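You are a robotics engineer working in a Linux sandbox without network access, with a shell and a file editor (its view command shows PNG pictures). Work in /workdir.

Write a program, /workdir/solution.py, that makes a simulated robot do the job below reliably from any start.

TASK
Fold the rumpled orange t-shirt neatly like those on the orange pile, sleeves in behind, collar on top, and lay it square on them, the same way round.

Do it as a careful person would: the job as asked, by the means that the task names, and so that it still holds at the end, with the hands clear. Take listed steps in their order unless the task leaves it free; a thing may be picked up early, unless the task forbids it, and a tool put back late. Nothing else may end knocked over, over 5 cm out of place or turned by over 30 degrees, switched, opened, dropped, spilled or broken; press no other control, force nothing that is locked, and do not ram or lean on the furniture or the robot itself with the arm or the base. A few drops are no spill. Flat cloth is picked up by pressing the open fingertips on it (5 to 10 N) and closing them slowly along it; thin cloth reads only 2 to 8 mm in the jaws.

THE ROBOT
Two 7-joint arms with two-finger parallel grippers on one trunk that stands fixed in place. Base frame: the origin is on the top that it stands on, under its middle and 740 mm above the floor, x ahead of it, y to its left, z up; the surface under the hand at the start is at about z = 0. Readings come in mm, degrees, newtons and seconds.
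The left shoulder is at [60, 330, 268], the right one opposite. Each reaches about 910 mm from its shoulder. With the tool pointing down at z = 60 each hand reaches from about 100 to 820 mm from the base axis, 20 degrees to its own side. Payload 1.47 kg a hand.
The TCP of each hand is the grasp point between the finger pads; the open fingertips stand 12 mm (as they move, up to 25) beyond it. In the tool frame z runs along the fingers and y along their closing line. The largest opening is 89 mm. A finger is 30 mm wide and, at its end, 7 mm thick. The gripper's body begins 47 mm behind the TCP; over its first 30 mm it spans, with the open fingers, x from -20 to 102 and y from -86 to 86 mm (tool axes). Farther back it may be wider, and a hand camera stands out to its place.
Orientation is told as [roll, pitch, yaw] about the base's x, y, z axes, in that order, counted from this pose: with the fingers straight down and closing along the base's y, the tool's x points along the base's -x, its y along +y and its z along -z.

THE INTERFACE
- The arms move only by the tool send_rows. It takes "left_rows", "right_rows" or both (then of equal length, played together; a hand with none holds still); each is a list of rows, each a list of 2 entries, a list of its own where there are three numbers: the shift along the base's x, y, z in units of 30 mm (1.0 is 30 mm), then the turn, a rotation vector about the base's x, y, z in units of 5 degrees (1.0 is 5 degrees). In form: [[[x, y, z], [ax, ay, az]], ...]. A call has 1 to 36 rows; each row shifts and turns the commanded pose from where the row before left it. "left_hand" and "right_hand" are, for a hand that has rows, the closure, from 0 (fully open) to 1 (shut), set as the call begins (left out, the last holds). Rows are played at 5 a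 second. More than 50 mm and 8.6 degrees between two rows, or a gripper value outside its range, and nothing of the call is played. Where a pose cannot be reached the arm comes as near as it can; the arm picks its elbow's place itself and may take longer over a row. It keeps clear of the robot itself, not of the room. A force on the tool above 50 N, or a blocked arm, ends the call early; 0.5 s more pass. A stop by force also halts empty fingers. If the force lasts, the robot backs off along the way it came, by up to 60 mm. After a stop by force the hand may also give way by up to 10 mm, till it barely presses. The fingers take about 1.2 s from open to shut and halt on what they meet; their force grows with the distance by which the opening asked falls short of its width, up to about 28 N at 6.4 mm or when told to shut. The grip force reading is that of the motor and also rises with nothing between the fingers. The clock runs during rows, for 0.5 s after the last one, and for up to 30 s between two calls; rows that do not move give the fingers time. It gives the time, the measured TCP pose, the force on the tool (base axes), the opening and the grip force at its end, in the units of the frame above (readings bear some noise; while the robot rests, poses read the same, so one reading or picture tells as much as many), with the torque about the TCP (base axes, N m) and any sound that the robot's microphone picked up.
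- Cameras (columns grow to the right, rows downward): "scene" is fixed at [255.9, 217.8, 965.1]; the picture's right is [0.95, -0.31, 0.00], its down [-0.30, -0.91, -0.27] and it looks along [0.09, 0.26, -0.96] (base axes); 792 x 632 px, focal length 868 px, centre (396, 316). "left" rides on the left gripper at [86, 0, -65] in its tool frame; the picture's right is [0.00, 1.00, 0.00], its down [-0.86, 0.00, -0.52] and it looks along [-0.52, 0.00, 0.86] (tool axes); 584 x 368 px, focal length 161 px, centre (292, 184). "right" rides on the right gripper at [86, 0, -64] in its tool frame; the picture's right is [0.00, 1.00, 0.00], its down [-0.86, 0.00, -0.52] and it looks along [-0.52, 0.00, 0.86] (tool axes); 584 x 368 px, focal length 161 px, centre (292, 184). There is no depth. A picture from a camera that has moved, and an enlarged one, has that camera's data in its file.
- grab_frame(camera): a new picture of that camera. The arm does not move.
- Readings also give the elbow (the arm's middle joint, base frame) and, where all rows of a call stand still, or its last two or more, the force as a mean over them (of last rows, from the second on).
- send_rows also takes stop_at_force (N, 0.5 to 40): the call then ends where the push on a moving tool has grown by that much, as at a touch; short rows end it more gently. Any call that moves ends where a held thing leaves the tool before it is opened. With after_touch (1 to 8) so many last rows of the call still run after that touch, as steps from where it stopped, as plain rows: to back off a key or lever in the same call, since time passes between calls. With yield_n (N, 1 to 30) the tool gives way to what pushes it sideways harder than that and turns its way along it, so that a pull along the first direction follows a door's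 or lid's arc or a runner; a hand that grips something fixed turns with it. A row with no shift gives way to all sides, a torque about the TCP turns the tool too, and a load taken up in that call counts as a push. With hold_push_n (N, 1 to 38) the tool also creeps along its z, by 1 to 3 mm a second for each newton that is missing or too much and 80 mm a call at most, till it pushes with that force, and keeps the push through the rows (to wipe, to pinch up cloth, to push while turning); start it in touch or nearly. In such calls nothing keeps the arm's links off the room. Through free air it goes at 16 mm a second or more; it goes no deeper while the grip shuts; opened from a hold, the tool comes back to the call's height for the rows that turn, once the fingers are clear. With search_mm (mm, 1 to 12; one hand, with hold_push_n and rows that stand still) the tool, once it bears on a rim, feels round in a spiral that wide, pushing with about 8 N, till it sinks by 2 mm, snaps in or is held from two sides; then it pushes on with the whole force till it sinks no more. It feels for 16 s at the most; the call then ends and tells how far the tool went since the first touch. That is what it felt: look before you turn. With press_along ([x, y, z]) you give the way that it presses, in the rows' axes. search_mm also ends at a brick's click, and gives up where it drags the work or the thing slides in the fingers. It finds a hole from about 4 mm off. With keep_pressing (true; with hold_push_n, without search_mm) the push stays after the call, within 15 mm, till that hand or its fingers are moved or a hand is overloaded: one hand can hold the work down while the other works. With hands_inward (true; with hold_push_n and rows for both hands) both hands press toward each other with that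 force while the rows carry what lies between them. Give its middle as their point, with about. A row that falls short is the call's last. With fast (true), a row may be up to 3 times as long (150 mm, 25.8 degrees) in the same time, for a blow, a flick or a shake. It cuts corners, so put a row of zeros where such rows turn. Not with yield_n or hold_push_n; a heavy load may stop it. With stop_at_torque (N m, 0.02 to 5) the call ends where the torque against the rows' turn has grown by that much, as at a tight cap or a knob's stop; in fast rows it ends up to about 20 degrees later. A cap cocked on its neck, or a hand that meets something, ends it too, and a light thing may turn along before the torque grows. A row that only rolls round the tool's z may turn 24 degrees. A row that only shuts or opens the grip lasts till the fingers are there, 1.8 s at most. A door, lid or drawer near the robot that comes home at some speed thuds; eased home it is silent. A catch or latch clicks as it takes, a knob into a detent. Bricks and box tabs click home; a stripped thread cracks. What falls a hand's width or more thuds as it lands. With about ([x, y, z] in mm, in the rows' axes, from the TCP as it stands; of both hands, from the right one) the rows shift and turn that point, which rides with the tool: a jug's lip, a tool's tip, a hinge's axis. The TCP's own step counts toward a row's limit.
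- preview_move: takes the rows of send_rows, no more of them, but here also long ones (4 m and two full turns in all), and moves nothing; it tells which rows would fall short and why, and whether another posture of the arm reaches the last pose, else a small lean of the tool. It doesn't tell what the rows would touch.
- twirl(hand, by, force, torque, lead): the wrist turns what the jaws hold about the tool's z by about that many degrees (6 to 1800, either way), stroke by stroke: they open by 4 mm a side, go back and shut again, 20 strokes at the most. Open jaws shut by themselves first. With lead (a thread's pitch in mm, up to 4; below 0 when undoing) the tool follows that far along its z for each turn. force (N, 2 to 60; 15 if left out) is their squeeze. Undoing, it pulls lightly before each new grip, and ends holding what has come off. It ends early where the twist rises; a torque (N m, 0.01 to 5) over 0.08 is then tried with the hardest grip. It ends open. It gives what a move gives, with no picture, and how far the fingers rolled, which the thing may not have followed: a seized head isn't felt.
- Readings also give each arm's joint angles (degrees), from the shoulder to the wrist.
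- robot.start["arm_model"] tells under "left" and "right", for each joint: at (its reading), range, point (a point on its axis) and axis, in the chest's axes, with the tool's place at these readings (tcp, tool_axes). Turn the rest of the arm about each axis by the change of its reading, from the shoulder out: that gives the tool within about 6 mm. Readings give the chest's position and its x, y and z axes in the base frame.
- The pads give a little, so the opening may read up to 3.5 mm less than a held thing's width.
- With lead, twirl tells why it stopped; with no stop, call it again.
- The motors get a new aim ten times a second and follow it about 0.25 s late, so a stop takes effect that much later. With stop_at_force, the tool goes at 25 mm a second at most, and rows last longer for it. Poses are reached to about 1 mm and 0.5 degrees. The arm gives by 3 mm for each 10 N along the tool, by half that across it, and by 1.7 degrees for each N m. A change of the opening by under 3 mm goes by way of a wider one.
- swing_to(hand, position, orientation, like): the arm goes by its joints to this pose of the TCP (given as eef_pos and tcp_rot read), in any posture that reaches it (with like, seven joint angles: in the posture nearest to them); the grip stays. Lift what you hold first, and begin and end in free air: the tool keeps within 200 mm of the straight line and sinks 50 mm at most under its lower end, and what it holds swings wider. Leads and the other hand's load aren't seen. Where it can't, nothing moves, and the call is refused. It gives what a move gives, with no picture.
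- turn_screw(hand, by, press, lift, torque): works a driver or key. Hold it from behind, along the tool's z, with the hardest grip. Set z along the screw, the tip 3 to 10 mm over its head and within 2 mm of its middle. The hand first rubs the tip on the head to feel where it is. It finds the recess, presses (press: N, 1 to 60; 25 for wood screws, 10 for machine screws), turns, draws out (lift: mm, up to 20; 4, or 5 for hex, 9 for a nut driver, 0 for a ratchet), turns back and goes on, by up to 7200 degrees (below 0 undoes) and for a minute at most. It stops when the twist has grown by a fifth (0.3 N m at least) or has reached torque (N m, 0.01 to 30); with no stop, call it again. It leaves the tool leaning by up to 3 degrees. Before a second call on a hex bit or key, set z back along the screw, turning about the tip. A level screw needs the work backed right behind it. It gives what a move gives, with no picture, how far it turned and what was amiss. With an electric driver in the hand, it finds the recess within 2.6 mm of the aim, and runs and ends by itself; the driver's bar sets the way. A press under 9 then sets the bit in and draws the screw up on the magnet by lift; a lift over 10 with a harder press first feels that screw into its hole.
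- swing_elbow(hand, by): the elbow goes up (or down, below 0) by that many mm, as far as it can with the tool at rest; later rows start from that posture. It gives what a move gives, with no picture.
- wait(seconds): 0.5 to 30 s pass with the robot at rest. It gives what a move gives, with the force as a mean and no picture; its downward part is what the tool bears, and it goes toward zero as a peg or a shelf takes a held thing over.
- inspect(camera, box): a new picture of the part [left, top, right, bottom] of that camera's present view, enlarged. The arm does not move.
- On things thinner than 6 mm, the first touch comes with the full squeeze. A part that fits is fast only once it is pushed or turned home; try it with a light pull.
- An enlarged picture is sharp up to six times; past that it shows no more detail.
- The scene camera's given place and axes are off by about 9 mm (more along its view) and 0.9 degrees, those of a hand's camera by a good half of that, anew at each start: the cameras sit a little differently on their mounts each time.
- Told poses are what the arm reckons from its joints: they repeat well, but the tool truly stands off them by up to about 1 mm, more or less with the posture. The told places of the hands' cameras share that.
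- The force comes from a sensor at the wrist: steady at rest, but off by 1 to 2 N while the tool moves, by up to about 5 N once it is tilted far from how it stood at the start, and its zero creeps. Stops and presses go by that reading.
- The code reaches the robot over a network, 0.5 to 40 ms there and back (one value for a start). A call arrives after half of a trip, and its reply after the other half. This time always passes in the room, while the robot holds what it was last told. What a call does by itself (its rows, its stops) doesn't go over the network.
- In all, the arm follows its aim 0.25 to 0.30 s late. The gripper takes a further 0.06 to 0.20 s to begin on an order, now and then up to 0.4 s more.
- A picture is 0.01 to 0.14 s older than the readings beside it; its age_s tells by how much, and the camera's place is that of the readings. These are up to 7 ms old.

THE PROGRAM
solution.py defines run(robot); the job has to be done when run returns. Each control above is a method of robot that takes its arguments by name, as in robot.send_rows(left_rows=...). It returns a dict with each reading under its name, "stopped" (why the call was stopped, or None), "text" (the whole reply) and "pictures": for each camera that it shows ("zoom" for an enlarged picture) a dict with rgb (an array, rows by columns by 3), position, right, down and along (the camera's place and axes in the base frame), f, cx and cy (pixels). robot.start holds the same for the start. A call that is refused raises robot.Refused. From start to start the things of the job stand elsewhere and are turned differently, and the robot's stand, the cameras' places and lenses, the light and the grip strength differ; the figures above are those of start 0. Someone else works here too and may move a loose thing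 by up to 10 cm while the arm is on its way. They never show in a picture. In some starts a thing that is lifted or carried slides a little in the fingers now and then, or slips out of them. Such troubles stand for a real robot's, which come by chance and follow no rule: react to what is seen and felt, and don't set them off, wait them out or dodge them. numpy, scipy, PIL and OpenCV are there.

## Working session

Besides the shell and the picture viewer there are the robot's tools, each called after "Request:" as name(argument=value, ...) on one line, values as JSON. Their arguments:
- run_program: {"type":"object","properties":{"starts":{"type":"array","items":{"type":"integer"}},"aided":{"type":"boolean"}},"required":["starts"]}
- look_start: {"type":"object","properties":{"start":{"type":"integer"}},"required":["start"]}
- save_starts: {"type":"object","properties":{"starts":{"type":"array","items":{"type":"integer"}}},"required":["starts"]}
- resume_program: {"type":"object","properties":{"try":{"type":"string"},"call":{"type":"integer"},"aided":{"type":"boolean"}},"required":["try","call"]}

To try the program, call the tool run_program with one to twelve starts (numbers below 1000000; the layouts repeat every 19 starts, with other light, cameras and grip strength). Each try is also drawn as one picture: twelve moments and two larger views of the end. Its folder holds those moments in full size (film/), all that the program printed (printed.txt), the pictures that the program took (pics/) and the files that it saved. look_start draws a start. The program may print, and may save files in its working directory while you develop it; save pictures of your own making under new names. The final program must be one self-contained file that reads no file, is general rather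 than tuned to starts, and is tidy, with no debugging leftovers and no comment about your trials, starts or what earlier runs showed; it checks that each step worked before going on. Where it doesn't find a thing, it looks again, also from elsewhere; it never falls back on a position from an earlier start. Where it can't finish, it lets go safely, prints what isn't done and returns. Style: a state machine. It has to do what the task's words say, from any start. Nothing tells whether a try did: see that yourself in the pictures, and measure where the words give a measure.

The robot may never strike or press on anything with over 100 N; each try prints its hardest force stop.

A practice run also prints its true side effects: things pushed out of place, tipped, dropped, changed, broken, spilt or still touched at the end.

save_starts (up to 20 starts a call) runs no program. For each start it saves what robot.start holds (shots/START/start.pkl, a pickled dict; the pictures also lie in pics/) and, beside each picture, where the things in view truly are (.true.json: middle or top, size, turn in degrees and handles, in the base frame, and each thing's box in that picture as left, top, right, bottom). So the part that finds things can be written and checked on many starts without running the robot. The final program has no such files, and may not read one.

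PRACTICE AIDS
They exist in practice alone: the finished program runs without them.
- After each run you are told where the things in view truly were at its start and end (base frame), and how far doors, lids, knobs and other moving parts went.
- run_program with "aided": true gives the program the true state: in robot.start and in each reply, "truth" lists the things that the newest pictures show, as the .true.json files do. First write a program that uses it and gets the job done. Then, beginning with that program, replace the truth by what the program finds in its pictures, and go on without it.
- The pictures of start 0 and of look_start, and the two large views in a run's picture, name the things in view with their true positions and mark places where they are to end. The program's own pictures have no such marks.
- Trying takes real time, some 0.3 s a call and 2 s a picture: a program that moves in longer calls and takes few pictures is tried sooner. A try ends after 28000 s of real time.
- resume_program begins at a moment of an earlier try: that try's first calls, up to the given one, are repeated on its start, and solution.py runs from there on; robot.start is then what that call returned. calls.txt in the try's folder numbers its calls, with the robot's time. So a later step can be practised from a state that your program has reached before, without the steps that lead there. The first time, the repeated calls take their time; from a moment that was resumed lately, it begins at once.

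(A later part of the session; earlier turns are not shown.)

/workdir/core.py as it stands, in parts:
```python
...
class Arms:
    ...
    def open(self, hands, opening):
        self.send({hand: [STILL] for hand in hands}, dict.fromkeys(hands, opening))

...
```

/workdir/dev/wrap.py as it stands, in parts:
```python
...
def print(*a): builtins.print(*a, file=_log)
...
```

```bash
cd /workdir/runs/048_start90 && head -12 calls.txt | cut -c1-250; ls pics | head -12; ls pics | wc -l; cat pics/$(ls pics | grep json | sed -n 6p); ls film; cat printed.txt | head; cd /workdir; sed -n 1,377p src/a_vision.py
```

```text
1 4.9 s send_rows
2 6.1 s send_rows
3 6.2 s grab_frame
4 7.6 s send_rows
5 7.7 s inspect
6 9.3 s send_rows
7 9.4 s inspect
8 14.9 s send_rows
9 15.0 s inspect
10 16.6 s send_rows
11 16.7 s inspect
12 19.2 s send_rows
000_left.json
000_left.png
000_right.json
000_right.png
000_scene.json
000_scene.png
004_right.json
004_right.png
006_zoom.json
006_zoom.png
008_zoom.json
008_zoom.png
64
{"position": [249.4, 144.9, 439.9], "right": [0.6129, 0.7901, 0.0], "down": [0.7547, -0.5855, 0.296], "along": [0.2339, -0.1815, -0.9552], "f": 300.0, "cx": 298.5, "cy": 208.2, "age_s": 0.035}00_0s.png
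01_22s.png
02_43s.png
03_61s.png
04_78s.png
05_98s.png
06_113s.png
07_142s.png
08_174s.png
09_209s.png
10_251s.png
11_283s.png
"""Fold a rumpled t-shirt like those on the pile and lay it square on them.

The shirt is shaken out and turned over until it lies flat, face up, with its collar to
the robot's right. One more turn leaves it face down with one side folded onto its back.
The hem is brought up to the shoulders, and the other side is folded under as both hands
lay the shirt on the pile. Every step starts from a fresh look, and a shirt that does not
lie as it should is spread out again.
Lengths are in mm and angles in degrees, in the base frame.
"""
import math
from collections import namedtuple

import cv2
import numpy as np
from scipy.optimize import least_squares, minimize
from scipy.spatial.transform import Rotation

HANDS = ('left', 'right')
UP = np.array([0., 0., 1.])


# ---------------------------------------------------------------- geometry

def vec(*values):
    return np.array(values, float)


def unit(angle):
    return vec(math.cos(math.radians(angle)), math.sin(math.radians(angle)))


def bearing(v):
    return math.degrees(math.atan2(v[1], v[0]))


def wrap(angle, about=0., period=360.):
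    return (angle - about + period / 2) % period - period / 2 + about


def turning(angle):
    return np.column_stack([unit(angle), unit(angle + 90)])


def at(xy, z):
    return vec(xy[0], xy[1], z)


def dist(a, b):
    return float(np.linalg.norm(np.subtract(a, b)))


def densify(corners, spacing):
    """Evenly spaced points round a closed polygon."""
    sides = zip(corners, np.roll(corners, -1, axis=0))
    return np.vstack([np.linspace(a, b, max(1, round(dist(a, b) / spacing)), endpoint=False)
                      for a, b in sides])


def rectangle(centre, angle, length, width):
    corners = vec((1, 1), (-1, 1), (-1, -1), (1, -1)) * (length / 2, width / 2)
    return centre + corners @ turning(angle).T


# ------------------------------------------------------ maps of the table top

MAP_ORIGIN = vec(0, -400)
MAP_SHAPE = (1320, 720)      # one pixel to the mm; rows run along y


def disc(diameter):
    return cv2.getStructuringElement(cv2.MORPH_ELLIPSE, (diameter, diameter))


def morph(mask, operation, diameter):
    return cv2.morphologyEx(mask.astype(np.uint8), operation, disc(diameter)) > 0


def draw(polygons, cell=1):
    mask = np.zeros((MAP_SHAPE[0] // cell, MAP_SHAPE[1] // cell), np.uint8)
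    for polygon in polygons:
        if len(polygon) > 2:
            pixels = (polygon - MAP_ORIGIN - (cell - 1) / 2) / cell
            cv2.fillPoly(mask, [np.round(pixels * 16).astype(np.int32)], 1, shift=4)
    return mask.view(bool)


def sample(grid, points):
    pixels = np.round(points - MAP_ORIGIN).astype(int)
    return grid[np.clip(pixels[..., 1], 0, MAP_SHAPE[0] - 1), np.clip(pixels[..., 0], 0, MAP_SHAPE[1] - 1)]


def points_of(mask):
    return np.argwhere(mask)[:, ::-1] + MAP_ORIGIN


def outlines(mask, least_area):
    """Outer outlines of the mask's blobs, the largest first."""
    found = cv2.findContours(mask.astype(np.uint8), cv2.RETR_EXTERNAL, cv2.CHAIN_APPROX_NONE)[0]
    found = sorted((c for c in found if cv2.contourArea(c) >= least_area), key=cv2.contourArea, reverse=True)
    return [c[:, 0] + MAP_ORIGIN for c in found]


def depth_in(mask):
    """Distance to the mask's edge: positive inside, negative outside."""
    inner, outer = (cv2.distanceTransform(m.astype(np.uint8), cv2.DIST_L2, 5) for m in (mask, ~mask))
    return np.where(mask, inner - .5, .5 - outer)


class Camera:
    """A picture and where it was taken; mount corrects the told place and axes."""

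    def __init__(self, picture, mount=np.zeros(6)):
        axes = np.column_stack([picture['right'], picture['down'], picture['along']])
        self.picture = picture
        self.position = picture['position'] + axes @ mount[:3]
        self.axes = axes @ Rotation.from_rotvec(mount[3:], degrees=True).as_matrix()
        self.lens = vec((picture['f'], 0, picture['cx'] - .5), (0, picture['f'], picture['cy'] - .5), (0, 0, 1))

    def project(self, points):
        rays = (np.asarray(points, float) - self.position) @ self.axes @ self.lens.T
        return rays[..., :2] / np.maximum(rays[..., 2:], 1.)

    def onto(self, points, z):
        """Where the sight lines through the points meet the level z."""
        rays = np.asarray(points, float) - self.position
        return (self.position + rays * (z - self.position[2]) / rays[..., 2:])[..., :2]

    def plan(self, z):
        """The picture redrawn as a map of the level z."""
        plane = np.column_stack([(1, 0, 0), (0, 1, 0), at(MAP_ORIGIN, z) - self.position])
        return cv2.warpPerspective(self.picture['rgb'], self.lens @ self.axes.T @ plane, MAP_SHAPE[::-1],
                                   flags=cv2.INTER_LINEAR | cv2.WARP_INVERSE_MAP)


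class View:
    """What a camera shows of one level, sorted by colour."""

    def __init__(self, camera, z):
        self.camera, self.z = camera, z
        r, g, b = cv2.split(cv2.GaussianBlur(camera.plan(z), (0, 0), 1).astype(np.float32))
        hue = (g - b) / np.maximum(r - b, 1)
        self.seen = morph(r + g + b > 0, cv2.MORPH_ERODE, 9)
        self.table = (g > 1.05 * r) & (g > 1.05 * b) & (g > 35)
        self.orange = morph((r - g > .22 * r) & (r - b > .45 * r) & (hue > .24) & (hue < .56) & (r > 40),
                            cv2.MORPH_OPEN, 5)
        self.cloth = draw(outlines(morph(self.orange, cv2.MORPH_CLOSE, 5), 300))
        self.paleness = b / np.maximum(r, 1)
        self.ink = morph(self.cloth, cv2.MORPH_ERODE, 9) & (self.paleness > .5) & (r > g) & (r > 110)

    def clutter(self):
        """Whatever is neither table nor orange cloth."""
        return morph(self.seen & ~self.table & ~self.cloth, cv2.MORPH_OPEN, 21)


# ------------------------------------------------------------------ the pile

Pile = namedtuple('Pile', 'centre angle length width top ink')
Pile.__doc__ = 'angle points from the collar to the fold; ink is the print, in the axes of the pile.'


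def edge_bearing(outline, guess):
    """Bearing of a rectangle's sides, from the parts of its outline that run straight."""
    chords = np.roll(outline, -60, axis=0) - outline
    bearings = wrap(np.degrees(np.arctan2(chords[:, 1], chords[:, 0])), guess, 90)
    return float(np.median(bearings[abs(bearings - guess) < 12])) if (abs(bearings - guess) < 12).any() else guess


def find_pile(view):
    """The most rectangular orange thing that shows a whole print."""
    best, best_fill = None, .85
    for outline in outlines(view.cloth, 25000):
        blob = draw([outline])
        ink, body = points_of(view.ink & blob), points_of(blob)
        if len(ink) < 600:
            continue
        angle = bearing(np.linalg.eigh(np.cov(ink.T))[1][:, 0])
        if (ink.mean(0) - body.mean(0)) @ unit(angle) < 0:
            angle += 180
        angle = wrap(edge_bearing(outline, angle))
        low, high = np.percentile(body @ turning(angle), [3, 97], axis=0)
        length, width = (high - low) / .94
        fill = len(body) / (length * width)
        if fill > best_fill and 160 < width < 300 and 180 < length < 330:
            centre = turning(angle) @ (low + high) / 2
            best = Pile(centre, angle, length, width, view.z, (ink - centre) @ turning(angle))
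            best_fill = fill
    return best


def footprint(pile, end_margin=0., side_margin=0.):
    return rectangle(pile.centre, pile.angle, pile.length + 2 * end_margin, pile.width + 2 * side_margin)


def print_of(pile):
    return pile.centre + pile.ink @ turning(pile.angle).T


def print_middle(view, pile):
    """The weighted middle of the pile's print, to a fraction of a mm."""
    near = morph(draw([cv2.convexHull(np.float32(print_of(pile)))[:, 0]]), cv2.MORPH_DILATE, 17)
    near &= morph(view.cloth, cv2.MORPH_ERODE, 9)
    weights = np.clip((view.paleness[near] - np.median(view.paleness[near]) - .08) / .4, 0, 1)
    return at(weights @ points_of(near) / weights.sum(), view.z)


def pile_shadow(pile, view, margin):
    """The part of the view's map that the pile hides."""
    box = [at(corner, z) for corner in footprint(pile, margin, margin) for z in (0, pile.top)]
    return draw([cv2.convexHull(view.camera.onto(box, view.z).astype(np.float32))[:, 0]])


def match_print(pile, view, reach, turn):
    """Where the view shows the pile's print: the pile as it would then lie, and how well that fits."""
    picture = cv2.GaussianBlur(view.ink.astype(np.float32), (0, 0), 2.5)
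    half = int(np.abs(pile.ink).max()) + 30
    picture = cv2.copyMakeBorder(picture, *[half + reach] * 4, cv2.BORDER_CONSTANT)
    x, y = np.round(pile.centre - MAP_ORIGIN).astype(int)
    window = picture[y:y + 2 * (half + reach) + 1, x:x + 2 * (half + reach) + 1]
    best = (pile, 0.)
    for angle in pile.angle + np.arange(-turn, turn + 1, 1.5):
        pattern = np.zeros((2 * half + 1, 2 * half + 1), np.float32)
        columns, rows = np.round(pile.ink @ turning(angle).T + half).astype(int).T
        pattern[rows, columns] = 1
        scores = cv2.matchTemplate(window, cv2.GaussianBlur(pattern, (0, 0), 2.5), cv2.TM_CCORR_NORMED)
        _, score, _, place = cv2.minMaxLoc(scores)
        if score > best[1]:
            best = (pile._replace(centre=vec(x, y) + MAP_ORIGIN + place - reach, angle=angle), score)
    return best


def calibrate(sightings):
    """The camera's mount and the height of a mark, from sightings (camera, mark) made from all sides."""
    def errors(unknown):
        misses = [Camera(camera.picture, unknown[:6]).project(unknown[6:]) - camera.project(mark)
                  for camera, mark in sightings]
        scales = [[dist(camera.position, mark) / camera.picture['f']] for camera, mark in sightings]
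        return np.concatenate([(np.array(misses) * scales).ravel() / .6, unknown[:3] / 3, unknown[3:6] / .35])
    solution = least_squares(errors, vec(*np.zeros(6), *sightings[0][1]), loss='soft_l1', f_scale=2).x
    return solution[:6], float(solution[8])


# ------------------------------------------------------------------ the shirt
# The flat shirt has its own axes: u across from the middle, v from the collar to the hem.

HALF_WIDTH, LENGTH = 177., 486.
NECK, SHOULDER_SEAM = vec(58, 0), vec(150, 38)
SLEEVE_TIP, HEM_CORNER = vec(268, 112), vec(HALF_WIDTH, LENGTH)
HALF_OUTLINE = vec((20, 19), (38, 14), (50, 7), NECK, (72, 8), SHOULDER_SEAM, SLEEVE_TIP, (215, 204),
                   (HALF_WIDTH, 194), HEM_CORNER)
OUTLINE = densify(np.vstack([HALF_OUTLINE, HALF_OUTLINE[::-1] * (-1, 1)]), 5)
MIDDLE = vec(0, 225)
CELL = 3


class Pose:
    """A shirt lying with one straight fold at most: x, y, angle, fold angle, fold distance, two shrinkages."""
    STEP = vec(12, 12, 5, 8, 15, .04, .04)

    def __init__(self, values):
        self.values = np.asarray(values, float)
        self.angle, self.normal, self.fold = self.values[2], unit(self.values[3]), self.values[4]

    def beyond(self, points):
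        return (points - MIDDLE) @ self.normal - self.fold

    def place(self, points):
        folded = points - MIDDLE - 2 * np.maximum(self.beyond(points), 0)[..., None] * self.normal
        return self.values[:2] + (folded * (1 - self.values[5:])) @ turning(self.angle).T

    def layers(self):
        placed, over = self.place(OUTLINE), self.beyond(OUTLINE) > 0
        return placed[~over], placed[over]

    def covered(self, point):
        """Whether another part of the shirt lies on or under this point."""
        beyond = self.beyond(point)
        other = self.layers()[0 if beyond > 0 else 1].astype(np.float32)
        return abs(beyond) > 55 and len(other) > 2 and cv2.pointPolygonTest(other, self.place(point), True) > -12


def radial_profile(points, centre):
    offsets = points - centre
    bins = (np.degrees(np.arctan2(offsets[:, 1], offsets[:, 0])) // 6).astype(int) % 60
    profile = np.zeros(60)
    np.maximum.at(profile, bins, np.hypot(*offsets.T))
    return profile


def fold_catalogue():
    """Folded shapes with their centroids and radial profiles, to start the fit from."""
    folds = [(angle, fold) for angle in range(0, 360, 12) for fold in range(0, 260, 35)]
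    entries = []
    for angle, fold in folds:
        layers = Pose((360, 260, 0, angle, fold, 0, 0)).layers()
        if len(layers[1]) > 15 or not entries or fold == 245 and angle == 0:
            centroid = np.argwhere(draw(layers, CELL)).mean(0)[::-1] * CELL + MAP_ORIGIN
            entries.append((angle, fold, vec(360, 260) - centroid, radial_profile(np.vstack(layers), centroid)))
    return entries


class Shirt:
    """The loose shirt as one view shows it."""

    def __init__(self, view, outline, hidden):
        self.outline, self.mask = outline, draw([outline])
        self.ink = points_of(view.ink & self.mask)
        self.centre = points_of(self.mask).mean(0)
        self.area = int(self.mask.sum())
        self.depth = depth_in(self.mask)
        self.hidden = morph(hidden, cv2.MORPH_DILATE, 9)
        self.pose, self.fit = None, 0.

    def recognise(self, catalogue):
        """Fit the folded pattern to the outline; fit is their overlap, from 0 to 1."""
        def coarse(mask):
            return cv2.resize(mask.astype(np.float32), None, fx=1 / CELL, fy=1 / CELL, interpolation=cv2.INTER_AREA)
        inside = coarse(morph(self.mask, cv2.MORPH_DILATE, 3))
        outside = (1 - inside) * (1 - coarse(self.hidden))
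        total = inside.sum()

        def misfit(values):
            mask = draw(Pose(values).layers(), CELL).view(np.uint8)
            count = cv2.countNonZero(mask)
            overlap = cv2.mean(inside, mask)[0] * count / (total + cv2.mean(outside, mask)[0] * count)
            return 1 - overlap + .8 * (values[5:] ** 2).sum() + 8 * (np.minimum(values[5:], 0) ** 2).sum()

        def refine(values, evaluations):
            simplex = values + np.vstack([np.zeros(7), np.diag(Pose.STEP)])
            found = minimize(misfit, values, method='Nelder-Mead',
                             options={'initial_simplex': simplex, 'maxfev': evaluations})
            return found.fun, found.x

        seen = radial_profile(self.outline, self.centre)
        turned = np.array([np.roll(seen, -k) for k in range(60)]) / seen.mean()
        guesses = []
        for angle, fold, offset, profile in catalogue:
            gaps = np.abs(turned - profile / profile.mean()).mean(1)
            dips = np.flatnonzero((gaps <= np.roll(gaps, 1)) & (gaps <= np.roll(gaps, -1)))
            for k in dips[np.argsort(gaps[dips])[:2]]:
                values = vec(*(self.centre + turning(6 * k) @ offset), 6 * k, angle, fold, .03, .03)
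                guesses.append((misfit(values), values))
        for keep, evaluations in ((24, 70), (7, 200), (2, 350)):
            guesses = [refine(values, evaluations) for _, values in sorted(guesses, key=lambda g: g[0])[:keep]]
        cost, values = min(guesses, key=lambda g: g[0])
        self.pose, self.fit = Pose(values), 1 - cost

    def snap(self, points, pivot, reach=40, turn=15):
        """Shift and turn the points onto the outline: gives that move, and the mean miss that is left."""
        shifts = np.mgrid[-reach:reach + 1:2, -reach:reach + 1:2].reshape(2, -1).T
        best = (np.inf,)
        for angle in np.arange(-turn, turn + 1, 2.5):
            tried = pivot + (points - pivot) @ turning(angle).T + shifts[:, None]
            misses = np.where(sample(self.hidden, tried), 3, np.minimum(abs(sample(self.depth, tried)), 12)).mean(1)
            costs = misses + np.hypot(*shifts.T) / 60 + abs(angle) / 40
            k = int(np.argmin(costs))
            if costs[k] < best[0]:
                best = (costs[k], angle, shifts[k], misses[k])
        _, angle, shift, miss = best
        return (lambda p: pivot + (p - pivot) @ turning(angle).T + shift), float(miss)

    def local(self, mark, radius):
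        """A map from the pattern to the table that holds near the mark, and its mean miss."""
        near = OUTLINE[np.hypot(*(OUTLINE - mark).T) < radius]
        near = near[(self.pose.beyond(near) > 0) == (self.pose.beyond(mark) > 0)]
        move, miss = self.snap(self.pose.place(near), self.pose.place(mark))
        return (lambda p: move(self.pose.place(p))), miss

    def corner(self, guess, outward, reach=60):
        """The point of the outline near the guess that lies farthest in that direction."""
        gaps = np.hypot(*(self.outline - guess).T)
        near = self.outline[gaps < max(reach, gaps.min() + 15)]
        return near[np.argmax(near @ outward)]

    def within(self, point, depth):
        """The nearest place that lies that deep inside the outline."""
        inner = points_of(self.depth >= min(depth, self.depth.max()))
        return inner[np.argmin(np.hypot(*(inner - point).T))]
```

View /workdir/runs/048_start82/film.png

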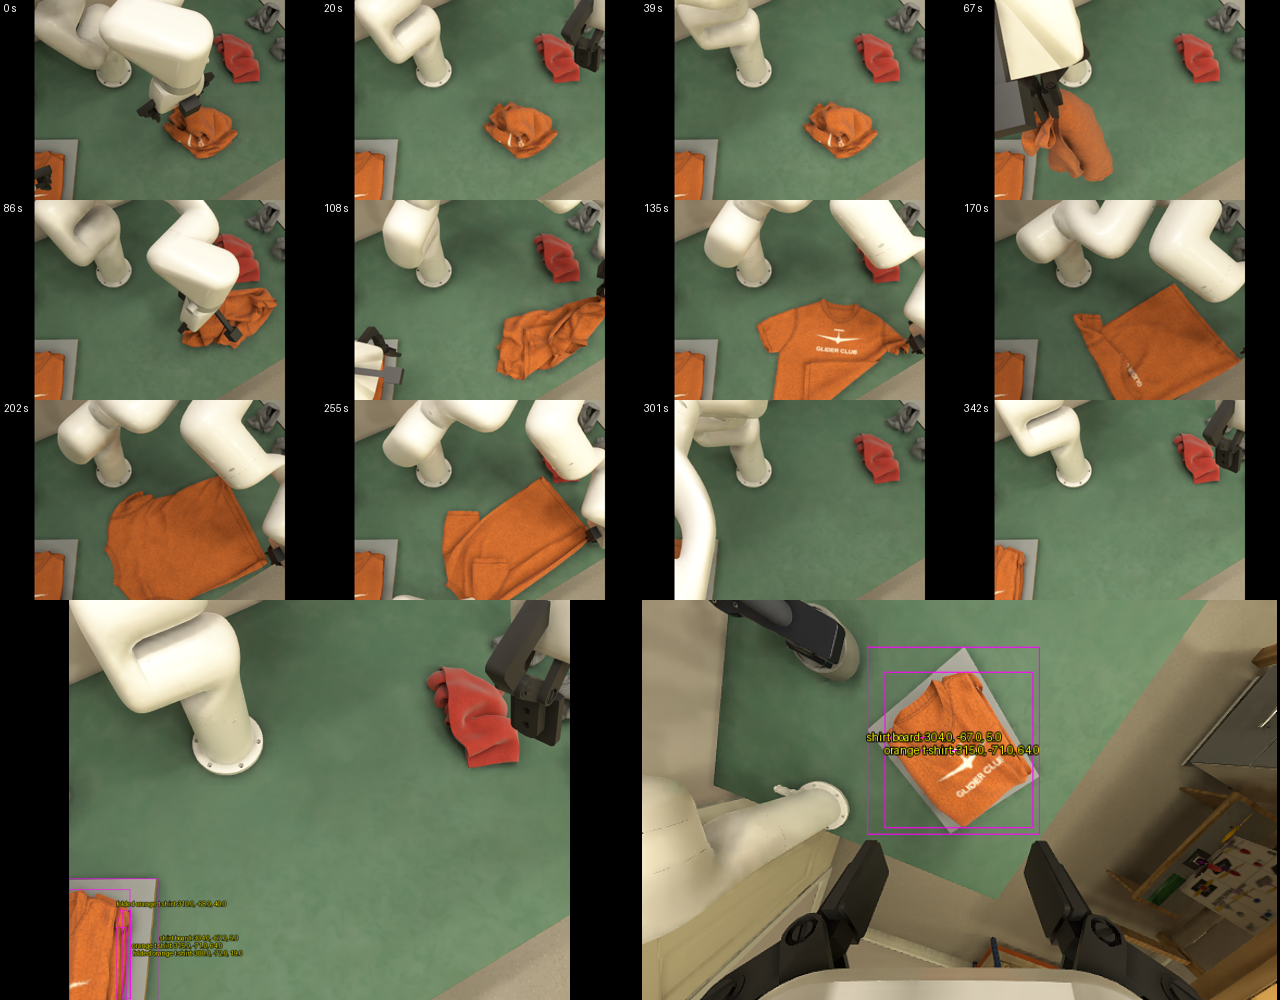

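```bash
cd /workdir/runs && python3 - <<'E'
import re,glob
for f in sorted(glob.glob('/workdir/runs/04[458]*/log.txt')):
    L=open(f).read().split('\n'); st=None; H=None; lift=None; first=False
    for l in L:
        m=re.match(r'== (\w+)',l)
        if m: st=m.group(1)
        if 'strip angle' in l:
            s=re.sub(r'\s*strip angle ','',l)
            if st=='fold_in_half': H=s
            else: lift=s; first=True
        if l.startswith('fold_in_half:'): print(f.split('/')[3], H,' => REJ', l[14:])
        if l.strip().startswith('score') and first:
            first=False; print(f.split('/')[3], H,'| drop',re.findall(r'widths \[\d+, (\d+)',lift)[0],' =>', l.strip()[6:110])
E
diff <(sed -n '/^FOLD_LINE/,/^USUAL/p' /workdir/src_1200/c_job.py) <(sed -n '/^FOLD_LINE/,/^USUAL/p' /workdir/src/c_job.py)
```

```text
044_start39 94.0 wav 1.1 collar 96.4 miss 2.8 ends [24, 500] widths [304, 346, 285, 278, 278, 275] | drop 350  => 0.91 shift [-4. -3.] turn 3.0 body [106. 111.] reach [110. 118.] ends [129. 126.] tuft [-91. 118.]
044_start39 93.8 wav 1.3 collar 98.4 miss 3.0 ends [27, 504] widths [295, 335, 288, 277, 277, 277] | drop 337  => 0.88 shift [-3.  9.] turn 0.0 body [107. 122.] reach [109. 132.] ends [127. 125.] tuft [-69. 132.]
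044_start40 94.3 wav 2.9 collar 118.5 miss 2.9 ends [25, 500] widths [297, 351, 300, 286, 288, 288]  => REJ the collar would not be in the middle
044_start40 94.3 wav 1.4 collar 100.4 miss 2.9 ends [26, 504] widths [299, 346, 296, 285, 288, 295] | drop 355  => 0.97 shift [-3. -2.] turn 4.5 body [109. 116.] reach [112. 123.] ends [122. 124.] tuft [-85. 123.]
044_start41 93.4 wav 0.8 collar 110.3 miss 2.9 ends [29, 501] widths [290, 350, 290, 281, 288, 292] | drop 353  => 0.94 shift [-5.  3.] turn 6.0 body [111. 111.] reach [115. 117.] ends [130. 130.] tuft [ 93. 117.]
044_start41 93.6 wav 1.3 collar 96.4 miss 3.1 ends [29, 499] widths [289, 352, 289, 275, 274, 280] | drop 355  => 0.96 shift [-5.  0.] turn 4.5 body [102. 101.] reach [106. 104.] ends [130. 129.] tuft [ -56. -106.]
044_start44 94.4 wav 0.8 collar 98.5 miss 2.9 ends [25, 508] widths [302, 362, 299, 284, 286, 288] | drop 366  => 0.94 shift [-5. -8.] turn 3.0 body [ 97. 112.] reach [103. 123.] ends [123. 128.] tuft [-91. 123.]
044_start46 93.8 wav 2.7 collar 90.3 miss 3.0 ends [24, 495] widths [289, 341, 281, 278, 285, 290]  => REJ the crease does not run along the shirt
044_start46 93.9 wav 2.6 collar 108.7 miss 3.4 ends [21, 494] widths [270, 332, 277, 250, 267, 272] | drop 337  => 0.92 shift [ 5. 21.] turn 9.0 body [116. 107.] reach [119. 121.] ends [125. 120.] tuft [-75. 121.]
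044_start48 93.0 wav 2.6 collar 106.3 miss 2.9 ends [22, 493] widths [291, 347, 281, 272, 274, 274] | drop 348  => 0.91 shift [-9. 19.] turn 1.5 body [113. 107.] reach [118. 120.] ends [133. 133.] tuft [ 81. 120.]
044_start51 93.1 wav 1.9 collar 104.3 miss 3.2 ends [22, 495] widths [295, 346, 282, 277, 280, 283] | drop 344  => 0.95 shift [-9. 21.] turn 0.0 body [117. 111.] reach [122. 119.] ends [133. 118.] tuft [-88. 119.]
044_start52 93.6 wav 4.0 collar 116.3 miss 3.4 ends [40, 480] widths [277, 333, 279, 275, 279, 281] | drop 345  => 0.96 shift [-17.  13.] turn 4.5 body [113. 100.] reach [121. 112.] ends [132. 118.] tuft [-76. 112.]
044_start54 97.4 wav 0.8 collar 88.9 miss 3.7 ends [22, 493] widths [285, 349, 284, 269, 273, 276] | drop 352  => 0.96 shift [-3.  3.] turn 0.0 body [106. 102.] reach [109. 108.] ends [127. 130.] tuft [-96. 108.]
044_start56 94.7 wav 1.7 collar 102.5 miss 3.3 ends [25, 505] widths [298, 356, 294, 286, 289, 290] | drop 364  => 0.92 shift [-12.  -1.] turn 1.5 body [105. 116.] reach [107. 126.] ends [128. 132.] tuft [-87. 126.]
045_start57 94.0 wav 3.6 collar 114.4 miss 3.2 ends [23, 492] widths [295, 344, 287, 283, 284, 282] | drop 347  => 0.93 shift [-9. 24.] turn 3.0 body [118. 114.] reach [121. 123.] ends [129. 118.] tuft [-86. 123.]
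045_start59 93.7 wav 2.4 collar 102.3 miss 2.8 ends [24, 501] widths [303, 354, 292, 283, 285, 287] | drop 354  => 0.94 shift [-7.  2.] turn 4.5 body [105. 110.] reach [107. 115.] ends [127. 131.] tuft [-74. 115.]
045_start61 93.8 wav 1.9 collar 104.4 miss 2.9 ends [22, 497] widths [297, 355, 300, 278, 269, 188]  => REJ the crease does not run along the shirt
045_start61 94.3 wav 1.0 collar 116.2 miss 1.4 ends [27, 491] widths [301, 358, 300, 289, 289, 292] | drop 363  => 0.98 shift [ 2. 15.] turn 4.5 body [119. 106.] reach [124. 123.] ends [119. 137.] tuft [ 95. 123.]
045_start62 96.0 wav 3.1 collar 111.0 miss 2.8 ends [35, 486] widths [290, 339, 281, 275, 274, 276] | drop 341  => 0.96 shift [-17.  28.] turn 3.0 body [121. 102.] reach [126. 109.] ends [135. 117.] tuft [-93. 109.]
045_start63 93.8 wav 0.8 collar 104.5 miss 3.3 ends [29, 505] widths [289, 350, 286, 274, 276, 280] | drop 353  => 0.96 shift [-8. 15.] turn 3.0 body [106. 106.] reach [107. 113.] ends [132. 133.] tuft [ 83. 113.]
045_start64 94.0 wav 1.5 collar 96.0 miss 2.2 ends [18, 497] widths [305, 349, 281, 278, 280, 283] | drop 347  => 0.91 shift [-12.  11.] turn -4.5 body [ 95. 109.] reach [ 98. 123.] ends [136. 115.] tuft [-50. 123.]
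045_start68 94.1 wav 0.8 collar 106.6 miss 3.4 ends [26, 506] widths [284, 349, 296, 270, 281, 286] | drop 355  => 0.95 shift [ 7. 14.] turn 4.5 body [112. 109.] reach [116. 123.] ends [118. 133.] tuft [-69. 123.]
045_start69 90.1 wav 2.9 collar 112.0 miss 2.3 ends [28, 505] widths [312, 363, 296, 294, 315, 323]  => REJ the crease does not run along the shirt
045_start72 94.6 wav 2.3 collar 98.5 miss 3.2 ends [35, 501] widths [292, 348, 293, 285, 286, 287] | drop 352  => 0.95 shift [-11.   6.] turn 3.0 body [100. 103.] reach [106. 115.] ends [131. 121.] tuft [-76. 115.]
045_start73 88.7 wav 1.7 collar 108.0 miss 1.5 ends [24, 500] widths [320, 360, 294, 281, 285, 287] | drop 369  => 0.96 shift [-10.  -3.] turn 4.5 body [109. 107.] reach [112. 114.] ends [122. 131.] tuft [ 98. 114.]
045_start74 89.6 wav 1.4 collar 94.0 miss 3.1 ends [26, 494] widths [301, 343, 281, 279, 280, 288] | drop 350  => 0.97 shift [-2.  8.] turn 1.5 body [ 97. 110.] reach [100. 125.] ends [120. 119.] tuft [-77. 125.]
048_start76 94.4 wav 1.7 collar 116.6 miss 3.2 ends [26, 498] widths [285, 348, 291, 271, 278, 286] | drop 353  => 0.96 shift [-3.  7.] turn 4.5 body [107. 104.] reach [109. 111.] ends [128. 131.] tuft [-96. 111.   7.]
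048_start77 93.1 wav 2.5 collar 102.2 miss 3.3 ends [24, 489] widths [275, 329, 273, 264, 277, 284] | drop 332  => 0.91 shift [-7. 22.] turn 4.5 body [ 97. 111.] reach [103. 123.] ends [126. 136.] tuft [-80. 123.  12.]
048_start80 89.7 wav 1.4 collar 104.0 miss 2.5 ends [28, 492] widths [314, 351, 288, 282, 283, 283] | drop 356  => 0.97 shift [-7. -1.] turn 3.0 body [ 99. 108.] reach [101. 120.] ends [118. 130.] tuft [-69. 120.  12.]
048_start81 94.8 wav 1.5 collar 108.5 miss 2.3 ends [26, 496] widths [291, 342, 284, 282, 282, 281] | drop 346  => 0.93 shift [-4. 11.] turn 3.0 body [103. 103.] reach [106. 118.] ends [128. 128.] tuft [-74. 118.  14.]
048_start82 94.8 wav 2.2 collar 104.5 miss 3.3 ends [28, 486] widths [290, 339, 275, 273, 275, 278] | drop 337  => 0.95 shift [-0. 11.] turn 6.0 body [ 99. 101.] reach [104. 114.] ends [135. 132.] tuft [-84. 114.  14.]
048_start85 93.7 wav 1.8 collar 112.2 miss 1.7 ends [24, 502] widths [323, 368, 302, 289, 290, 289] | drop 372  => 0.97 shift [ 4. -5.] turn 3.0 body [112.  98.] reach [117. 103.] ends [114. 127.] tuft [108. 103.   5.]
048_start86 93.8 wav 1.8 collar 104.4 miss 3.0 ends [27, 500] widths [304, 352, 296, 288, 288, 292] | drop 357  => 0.96 shift [-3.  4.] turn 1.5 body [107. 106.] reach [112. 116.] ends [126. 123.] tuft [-74. 116.  10.]
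048_start88 89.3 wav 1.1 collar 104.0 miss 1.7 ends [28, 498] widths [307, 350, 282, 280, 281, 285] | drop 354  => 0.98 shift [-1.  6.] turn 4.5 body [101. 100.] reach [103. 113.] ends [121. 132.] tuft [102. 113.  13.]
048_start90 94.2 wav 1.5 collar 100.4 miss 2.6 ends [29, 504] widths [287, 341, 282, 274, 282, 289] | drop 347  => 0.96 shift [-11.   6.] turn 1.5 body [ 95. 102.] reach [102. 107.] ends [130. 123.] tuft [ -94. -102.   
048_start91 95.6 wav 6.0 collar 64.0 miss 3.8 ends [15, 479] widths [250, 275, 272, 282, 288, 227]  => REJ the crease does not run along the shirt
048_start92 90.6 wav 2.1 collar 108.1 miss 3.3 ends [27, 491] widths [295, 337, 284, 279, 284, 285] | drop 346  => 0.97 shift [-9.  6.] turn 3.0 body [95. 99.] reach [ 98. 112.] ends [128. 121.] tuft [-82. 112.  13.]
048_start93 87.5 wav 1.0 collar 105.9 miss 2.7 ends [25, 496] widths [312, 353, 284, 285, 285, 286] | drop 356  => 0.94 shift [-6. -0.] turn 1.5 body [107.  99.] reach [110. 104.] ends [117. 130.] tuft [-76. 104.   5.]
1c1
< FOLD_LINE = vec((113, 40), (109, LENGTH - 18))      # where the shirt is pinched to fold a side
---
> FOLD_LINE = vec((117, 41), (113, LENGTH - 18))      # where the shirt is pinched to fold a side
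3,8c3
< HEM_SHORT, PINCH_INSET, UNDER = 17., 17., 233.
< OVER = ((0, 140), (52, 90), (88, 30))
< LAY = ((90, 375), (-30, 280), (-125, 205), (-85, 175), (-30, 135))
< TURN = lambda self, first: [(vec(420, first[0][1] + 50, first[0][2]), 55, (-10, -30), (8, 8))]
< MOST_TURNS, MOST_TUCKS, MOST_PLACINGS, MOST_STEPS = 8, 2, 7, 220
< STICKS_OUT = 'something sticks out'
---
> HEM_INSET, CREASE_INSET = 20., 18.                  # the hem is laid, and the halves pinched, so far from the crease
10,586c5,9
< Grip = namedtuple('Grip', 'top bottom top_mark bottom_mark')
< Grip.__doc__ = 'Places on the table for the right and the left hand, and the points of the pattern that they take.'
< 
< 
< def around(centre, z, radius):
<     return [at(corner, z) for corner in rectangle(centre, 0, 2 * radius, 2 * radius)]
< 
< 
< def grasp(hand, point, heading, z=0.):
<     """An aim at the point, as near to the heading (or its reverse) as the arm's reach allows."""
<     straight = azimuth(hand, point)
<     freedom = np.interp(span(hand, point), (700, 760, 820), (90, 40, 22))
<     heading = np.clip(wrap(heading, straight + 10, 180), straight - freedom, straight + freedom)
<     crowded = np.interp(span('left', point), (250, 320), (1, 0)) if hand == 'right' else 0
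<     if crowded:              # lean away from the left arm
<         heading = np.clip(heading, straight - 20 + 35 * crowded, straight + 30)
<     return Aim(at(point, z), heading, 30 * crowded)
< 
< 
< def below_top_edge(across):
<     return vec(across, 18 + np.interp(across, *np.transpose([NECK, SHOULDER_SEAM, SLEEVE_TIP])))
< 
< 
< def hanging_place(end, axis):
<     """Where the right hand starts from to lay the shirt down square to the axis and finish at the end."""
<     forward = unit(axis - 90)
<     return end - forward * (end[0] - NEAREST) / forward[0]
< 
< 
< def straight_edge(points, along):
<     """A robust line through the points: where it is at each place along the given bearing, and its bearing."""
<     s, t = (points @ turning(along)).T
<     slope, offset = least_squares(lambda p: p[0] * (s - s.mean()) + p[1] - t, (0, np.median(t)),
<                                   loss='soft_l1', f_scale=1.5).x
<     return turning(along) @ vec(s.mean(), offset), along + math.degrees(math.atan(slope))
< 
< 
< class Strip:
<     """A shirt that lies face down with its far side folded over, in axes along that crease."""
< 
<     def __init__(self, shirt, guess):
<         s, t = ((shirt.outline - shirt.centre) @ turning(guess)).T
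<         far = t < t.min() + 70
<         far &= (s > s[far].min() + 50) & (s < s[far].max() - 35)
<         if far.sum() < 100:
<             raise Setback('there is no long crease to be seen')
<         self.origin, self.angle = straight_edge(shirt.outline[far], guess)
<         self.outline = self.local(shirt.outline)
<         self.waviness = float(np.percentile(abs(self.outline[far, 1]), 90))
<         collar = OUTLINE[(abs(OUTLINE[:, 0]) < 85) & (OUTLINE[:, 1] < 40)]
<         middle = self.table(vec(min(self.ends(across)[0] for across in range(20, 190, 5)), CREASE[0, 0]))
<         move, self.collar_miss = shirt.snap(middle + collar[:, ::-1] @ turning(self.angle).T, middle)
<         top, self.collar = self.local(move(middle))
<         self.origin = self.table(vec(top, 0))
<         self.outline = self.local(shirt.outline)
< 
<     def local(self, points):
<         """Distances from the collar toward the hem, and from the crease toward the robot."""
<         return (points - self.origin) @ turning(self.angle)
< 
<     def table(self, points):
<         return self.origin + points @ turning(self.angle).T
< 
<     def ends(self, across):
<         """Where the cloth begins and ends at that distance from the crease."""
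<         along = self.outline[abs(self.outline[:, 1] - across) < 3, 0]
<         if len(along) < 2:
<             raise Setback('the shirt is narrower than it should be')
<         return float(along.min()), float(along.max())
< 
<     def width(self, first, last):
<         """The width between these distances from the collar."""
<         along, across = self.outline.T
<         near = across[(along > first) & (along < last) & (across > 100)]
<         return float(np.median(near)) if len(near) else 0.
< 
< 
< class Job:
<     """The state machine: each state does one step and gives the state that follows."""
< 
<     def __init__(self, robot):
<         self.arms = Arms(robot)
<         self.catalogue = fold_catalogue()
<         self.pile = self.shirt = self.clearance = self.grip = self.axis = self.trailing = None
<         self.table_edge, self.clutter = None, np.zeros(MAP_SHAPE, bool)
<         self.collar = self.drop = self.apart = self.offset = self.tuft = None
<         self.turns = self.tucks = self.placings = 0
<         self.on_pile = False
< 
<     def run(self):
<         state = self.survey
<         for _ in range(MOST_STEPS):
<             try:
<                 state = state()
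<             except (Setback, self.arms.robot.Refused) as trouble:
<                 print(f'{state.__name__}: {trouble}')
<                 state = self.recover
<             except Hopeless as trouble:
<                 return self.give_up(trouble)
<             if state is None:
<                 return print('The shirt lies folded on the pile.')
<         return self.give_up('too many steps went wrong')
< 
<     def give_up(self, reason):
<         try:
<             self.put_down()
<             self.withdraw()
<         except (Setback, self.arms.robot.Refused):
<             self.arms.open(HANDS, FULL_OPENING)
<         print(f'Not done: the shirt does not lie neatly folded on the pile ({reason}).')
< 
<     # ---- looking
< 
<     def over_pile(self, hand, turn, height, ahead=0.):
<         """An aim, turned from the arm's direction, that puts the hand's camera above the pile or ahead of it."""
<         heading = azimuth(hand, self.pile.centre) + turn
<         axes = tool_axes(heading, 14, 0)
<         camera = at(self.pile.centre + ahead * unit(heading), self.pile.top + height)
<         return Aim(camera - axes @ vec(86, 0, -65) + tip_offset(axes), heading, 14)
< 
<     def pile_view(self, hand, z, radius=190):
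<         return View(self.arms.picture(hand, around(self.pile.centre, z, radius)), z)
< 
<     def withdraw(self):
<         """Both hands go up to where they look from, clear of everything."""
<         ways = {'left': [OVERVIEW], 'right': [ASIDE['right']]}
<         if self.pile:
<             ways['right'] = [self.over_pile('right', 70, 380, 20)]
<         if any(self.arms.tip(hand)[2] < 60 for hand in HANDS):
<             self.arms.move(**{hand: self.arms.shifted(hand, 70 * UP) for hand in HANDS})
<         self.arms.move(pace=48, rest=1, openings=dict.fromkeys(HANDS, FULL_OPENING), **ways)
< 
<     def sight_print(self, hand):
<         """The camera and the middle of the pile's print, if all of it is in view."""
< truncated lines 187-369 >
...('left', shoulder if print_shows else pile.centre, pile.angle, pile.top + 15)
<         self.on_pile = True
<         self.arms.move(right=[ASIDE['right']])
<         return self.shake_out
< 
<     def draw_out(self):
<         """Hang the shirt from the left hand and lay it out long, its lowest tip toward the right hand."""
<         arms = self.arms
<         start = max(240., footprint(self.pile)[:, 1].max() + 50)
<         tip = arms.tip('left')
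<         way = [vec(tip[0], tip[1], max(tip[2], 130)), vec(LANE, max(start, (tip[1] + start) / 2), max(tip[2], 450)),
<                vec(LANE, start, 610)]
<         arms.move(rest=2, left=[Aim(point, azimuth('left', point)) for point in way])
<         way = [vec(LANE, start, 590), vec(LANE + 35, start + 470, 158)]
<         arms.move(pace=36, left=[Aim(point, azimuth('left', point)) for point in way])
<         self.trailing = vec(0, -1)
< 
<     def shake_out(self):
<         """Lift the shirt by one end; if it comes out long, the right hand takes the other."""
<         arms = self.arms
<         by_shoulder, self.on_pile, self.turns = self.on_pile, False, 0
<         if dist(self.grip.tip[:2], arms.tip('right')[:2]) < 300:
<             arms.move(right=[ASIDE['right']])
<         arms.pinch(38 if by_shoulder else 30, left=self.grip)
<         self.draw_out()
<         arms.move(right=[Aim(vec(400, 120, 300), 55, 25)], openings={'right': FULL_OPENING})
<         shirt, _ = self.find_shirt(arms.picture('right', [(x, y, 0) for x in (250, 630) for y in (200, 650)]))
<         if shirt is None:
<             raise Setback('the hanging end was not seen')
<         point, outward = self.loose_end(shirt, 20)
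<         if span('right', point) < RIGHT_REACH and not by_shoulder:
<             self.grip = grasp('right', point, outward)
<             return self.spread
<         arms.move(left=arms.shifted('left', vec(0, 10, 50 - arms.tip('left')[2])), right=[ASIDE['right']])
<         arms.release(vec(0, 1), ['left'], 40)
<         arms.move(left=[Aim(at(point, 200), azimuth('left', point))])
<         self.grip = grasp('left', *self.loose_end(shirt, 14))
<         return self.shake_out
< 
<     def hang(self, middle, axis, apart, most):
<         """Raise the shirt between the hands and draw it taut; gives the width to hold it at."""
<         arms = self.arms
<         ways = {}
<         for hand, side in (('left', 1), ('right', -1)):
<             aim, goal = arms.aim(hand), middle + at(side * apart / 2 * unit(axis), 0)
<             ways[hand] = [Aim(at(aim.tip + .25 * (goal - aim.tip), max(aim.tip[2], 140)), (aim.heading + 80) / 2),
<                           Aim(goal, 80, 0, HANGING_ROLL)]
<         arms.move(pace=38, **ways)
<         return arms.stretch(most - apart, 11)
< 
<     def lay(self, end, axis, width, hanging):
<         """Lower the hanging shirt away from the robot, so that its lowest tip trails and the rest does not slide."""
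<         along, forward = unit(axis), unit(axis - 90)
<         travel = (end[0] - NEAREST) / forward[0]
<         steps = [(travel, hanging, HANGING_ROLL), (min(travel, 366), 355, HANGING_ROLL), (40, 45, 0), (0, 12, 0)]
<         right = [Aim(at(end - back * forward, z), 75, 0, roll) for back, z, roll in steps]
<         self.arms.move(pace=34, right=right,
<                        left=[Aim(aim.tip + at(width * along, 0), axis - 10, 0, aim.roll) for aim in right])
<         self.arms.release(forward)
<         self.trailing = -forward
< 
<     def spread(self):
<         """Stretch the shirt between its two ends and lay it down."""
<         arms = self.arms
<         arms.pinch(right=self.grip)
<         apart = dist(arms.tip('left'), arms.tip('right')) - 10
<         axis, far = 95, self.table_edge - 22
<         end = vec(far, max(130, max(y - .6 * (far - x) + 50 for x, y in footprint(self.pile))))
<         width = self.hang(at(hanging_place(end, axis) + 250 * unit(axis), 430), axis, apart, 620)
<         self.lay(end, axis, width, 390)
<         return self.assess
< 
<     def free_place(self, grip, next_marks, margin):
<         """Where the right hand is to lay the shirt down, and its axis, so that the marks can be pinched next."""
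<         to_line = turning(bearing(grip.bottom_mark - grip.top_mark) - 90)
<         outline, marks = ((points - grip.top_mark) @ to_line * (.92, 1) - (0, 6)
<                           for points in (OUTLINE[OUTLINE[:, 0] < grip.top_mark[0]], next_marks))
<         options = []
<         weights = np.where(next_marks[:, 1] > LENGTH / 2, .15, 1)
<         for axis in range(84, 101, 2):
<             for y in range(230, 312, 4):
<                 end = vec(self.table_edge - margin + min(0, axis - 88) * 7.5, y)
<                 lying, pinched = (sample(self.clearance, end + points @ turning(axis - 90).T)
<                                   for points in (outline, marks))
<                 cost = (weights @ np.maximum(0, FINGER_ROOM + 14 - pinched) ** 2 + .05 * max(0, 10 - lying.min()) ** 2
<                         + (axis - 92) ** 2 + y / 10)
<                 options.append((cost, axis, end))
<         return min(options, key=lambda option: option[0])[1:]
< 
<     def turn_by(self, grip, next_marks, margin):
<         """Take shoulder and hem, let the shirt hang from them, and lay it down away from the robot."""
<         arms = self.arms
<         heading, length = bearing(grip.bottom - grip.top), dist(grip.top_mark, grip.bottom_mark)
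<         apart = min(dist(grip.top, grip.bottom), length) - 15
<         arms.pinch(right=grasp('right', grip.top, heading), left=grasp('left', grip.bottom, heading))
<         self.axis, end = self.free_place(grip, next_marks, margin)
<         hanging = min(415, grip.top_mark[0] + 285)
<         middle = hanging_place(end, self.axis) + length / 2 * unit(self.axis)
<         width = self.hang(at(middle, hanging + 40), self.axis, apart, length + 70)
<         self.lay(end, self.axis, width, hanging)
< 
<     def turn_over(self):
<         self.turn_by(self.grip, FOLD_LINE * (-1, 1), 14)
<         return self.assess
< 
<     # ---- folding it
< 
<     def fold_far_side(self):
<         """Turned over along its fold line, the shirt lands face down with that side on its back."""
<         self.turn_by(self.grip, CREASE - (10, 0), 42)
<         return self.fold_in_half
< 
<     def look_at_strip(self):
<         shirt = self.look()
<         if shirt is None or len(shirt.ink) > 400:
<             raise Setback('the shirt does not lie face down')
<         strip = Strip(shirt, self.axis)
<         self.axis = strip.angle
<         if strip.waviness > 9 or strip.collar_miss > 4.5:
<             raise Setback('the shirt does not lie straight')
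<         return strip
< 
<     def fold_in_half(self):
<         """Carry the hem end of the crease over to the shoulder."""
<         arms, strip = self.arms, self.look_at_strip()
<         shoulder, hem = strip.ends(16)
<         middles = [strip.width(first, first + 70) - HALF_WIDTH for first in (260, 330, 400)]
<         if not 455 < hem < 520 or max(abs(middle - strip.collar) for middle in middles) > 24:
<             raise Setback('the crease does not run along the shirt')
<         if not 84 < strip.collar < 120:
<             raise Setback('the collar would not be in the middle')
<         self.collar = strip.collar
<         start, end = strip.table(vec((hem - 14, 16), (shoulder + 22, HEM_SHORT)))
<         heading = strip.angle - 90
<         arms.pinch(46, left=Aim(at(start, 0), heading))
<         arms.move(pace=26, left=[Aim(at(start + share * (end - start), z), heading, 0, 30 * share)
<                                  for share, z in ((.03, 40), (.3, 150), (.6, 150), (.9, 65), (1, 22))])
<         arms.release(-unit(strip.angle), ['left'])
<         return self.lift_by_crease
< 
<     def carry(self, pace, *stations, rest=0):
<         """Take the held crease through the stations (middle, axis, lean of the left hand, lean of the right)."""
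<         ways = {'left': [], 'right': []}
<         for middle, axis, left, right in stations:
<             half = at(self.apart / 2 * unit(axis), 0)
<             ways['left'].append(Aim(middle + half, axis, *left))
<             ways['right'].append(Aim(middle - half, axis, *right))
<         self.arms.move(pace, rest, **ways)
< 
<     def lift_by_crease(self):
<         """Pinch both halves at the ends of the crease and let the shirt hang from it."""
<         arms, strip = self.arms, self.look_at_strip()
<         shoulder, fold = strip.ends(14)
<         if not 220 < fold < 275:
<             raise Setback('the shirt is not folded in half')
<         self.drop = strip.width(120, 190)
<         first, last = max(shoulder, 22) + 20, fold - 20
<         self.apart, self.offset = last - first + 8, (first + last - fold) / 2 - 1
<         top, bottom = strip.table(vec((first, PINCH_INSET), (last, PINCH_INSET)))
<         arms.pinch(46, 8, right=grasp('right', top, strip.angle, 4)._replace(roll=10),
<                    left=Aim(at(bottom, 4), strip.angle, 0, 10))
<         middle, back = (top + bottom) / 2, unit(strip.angle + 90)
<         self.carry(32, (at(middle + 20 * back, 100), 85, (0, 0), (10, 0)),
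<                    (at(middle + 90 * back - (0, 40), self.pile.top + 380), 80, (-5, -10), (10, 0)))
<         return self.lay_on_pile
< 
<     def station(self, across, height, along=0.):
<         """The crease over the pile and along it; the hands lean so that the arms keep clear of each other."""
<         pile = self.pile
<         place = pile.centre + turning(pile.angle) @ vec(self.offset + along, across)
<         return at(place, pile.top + height), pile.angle, (-10, across / 16 - 32), (3, 3 + across / 7.5)
< 
<     def lay_on_pile(self):
<         """Lay the near side on the pile, and the front back over it so that the print is on top."""
<         under, over = UNDER - .3 * self.drop - 1.5 * self.collar, self.collar / 2 - 66
<         first = self.station(90 + under, 400)
<         self.carry(32, *TURN(self, first), first, rest=2)
<         self.placings, self.tucks = self.placings + 1, 0
<         *way, last = ([self.station(across + under, height, -2) for across, height in LAY]
<                       + [self.station(across + over, height, 3) for across, height in OVER])
<         self.carry(20, *way, (last[0], last[1] + 2, *last[2:]))
<         self.arms.open(HANDS, 24)
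<         away = unit(self.pile.angle + 90)
<         self.arms.move(pace=20, **{hand: self.arms.shifted(hand, at(34 * away, 3), at(40 * away, 80)) for hand in HANDS})
<         return self.check
< 
<     def check(self):
<         """The new print must lie over the old one, and nothing may stick out."""
<         self.arms.move(left=[Aim(vec(400, 330, 330), 30)])
<         self.withdraw()
<         faults = self.faults(self.arms.picture('right', around(self.pile.centre, self.pile.top, 240)))
<         if not faults:
<             return None
<         print('check:', ' and '.join(faults))
<         if faults == [STICKS_OUT] and self.tucks < MOST_TUCKS:
<             return self.tuck_in
<         if self.placings >= MOST_PLACINGS:
<             raise Hopeless(' and '.join(faults))
<         return self.take_from_pile
< 
<     def faults(self, camera):
<         """What is amiss with the shirt on the pile."""
<         pile = self.pile
<         top, score = match_print(pile, View(camera, pile.top + 22), 60, 15)
<         if score < .7:
<             return ['the print does not show smooth on top']
<         outline = max(outlines(View(camera, pile.top + 20).cloth, 0), key=lambda found: draw([found]).sum())
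<         along, across = ((outline - pile.centre) @ turning(pile.angle)).T
<         sides = [side * across[(side * across > 0) & (abs(along) < 85)] for side in (-1, 1)]
<         body = [np.percentile(side, 20) for side in sides]
<         beyond = abs(across) - np.where(across < 0, *body)
<         worst = np.argmax(beyond)
<         self.tuft = vec(along[worst], across[worst]), beyond[worst]
<         shift = (top.centre - pile.centre) @ turning(pile.angle) - (0, (body[1] - body[0]) / 2)
<         print('   score %.2f shift' % score, np.round(shift), 'turn %.1f' % (top.angle - pile.angle), 'body', np.round(body), 'reach', np.round([-across.min(), across.max()]), 'ends', np.round([-along.min(), along.max()]), 'tuft', np.round(self.tuft[0]))
<         return [fault for fault, found in (
<             ('it lies off the pile', max(body) > 119 or abs(along).max() > 138 or not -28 < shift[0] < 6),
<             ('it is too wide', sum(body) > 224 or beyond[worst] > 36),
<             ('it lies askew', abs(top.angle - pile.angle) > 7 or abs(shift[1]) > 17),
<             (STICKS_OUT, beyond[worst] > 12)) if found]
< 
<     def tuck_in(self):
<         """Push what sticks out back in with the side of the fingers, just above the old pile."""
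<         pile, ((along, across), beyond) = self.pile, self.tuft
<         self.tucks += 1
< 
<         def aim(outward, height):
<             place = pile.centre + turning(pile.angle) @ vec(along, across + np.sign(across) * outward)
<             return Aim(at(place, pile.top + height), pile.angle)
<         self.arms.move(right=[aim(30, 90), aim(30, 3)], openings={'right': 8})
<         self.arms.move(pace=10, right=[aim(12 - beyond, 4), aim(25, 6), aim(25, 80)])
<         return self.check
< 
<     # ---- when something went wrong
< 
<     def put_down(self):
<         """Whatever is still held goes back onto the folding place."""
<         arms = self.arms
<         holding = [hand for hand in HANDS if arms.holds(hand)]
<         keep = holding[0] if holding and max(arms.tip(hand)[2] for hand in holding) > 45 else None
<         free = [hand for hand in HANDS if hand != keep]
<         arms.open(free, 45)
<         arms.move(**{hand: arms.shifted(hand, max(0, 130 - arms.tip(hand)[2]) * UP) for hand in free})
<         if keep is None:
<             return
<         arms.move(**{free[0]: [ASIDE[free[0]]]})
<         if keep == 'left':
<             self.draw_out()
<             arms.move(left=arms.shifted('left', vec(0, 10, 50 - arms.tip('left')[2])))
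<         else:
<             arms.move(right=[Aim(point, 65) for point in (vec(330, 200, 520), vec(300, 370, 480), vec(460, 340, 70))])
<         arms.release(vec(0, 1), [keep], 40)
< 
<     def recover(self):
<         self.turns += 1
<         self.put_down()
<         return self.assess if self.table_edge else self.survey
< 
< 
< def run(robot):
<     Job(robot).run()
---
> # The way of the held crease over the pile, as distances to the left of its middle and heights over its top:
> # first to lay the hanging side on the pile, then to lay the front back over it.
> LAYING_UNDER = ((68, 375), (-52, 280), (-147, 205), (-107, 175), (-52, 135))
> LAYING_OVER = ((-17, 140), (35, 90), (71, 30))
> USUAL_DROP = 352.            # how far the shirt hangs from the crease when it goes that way
```

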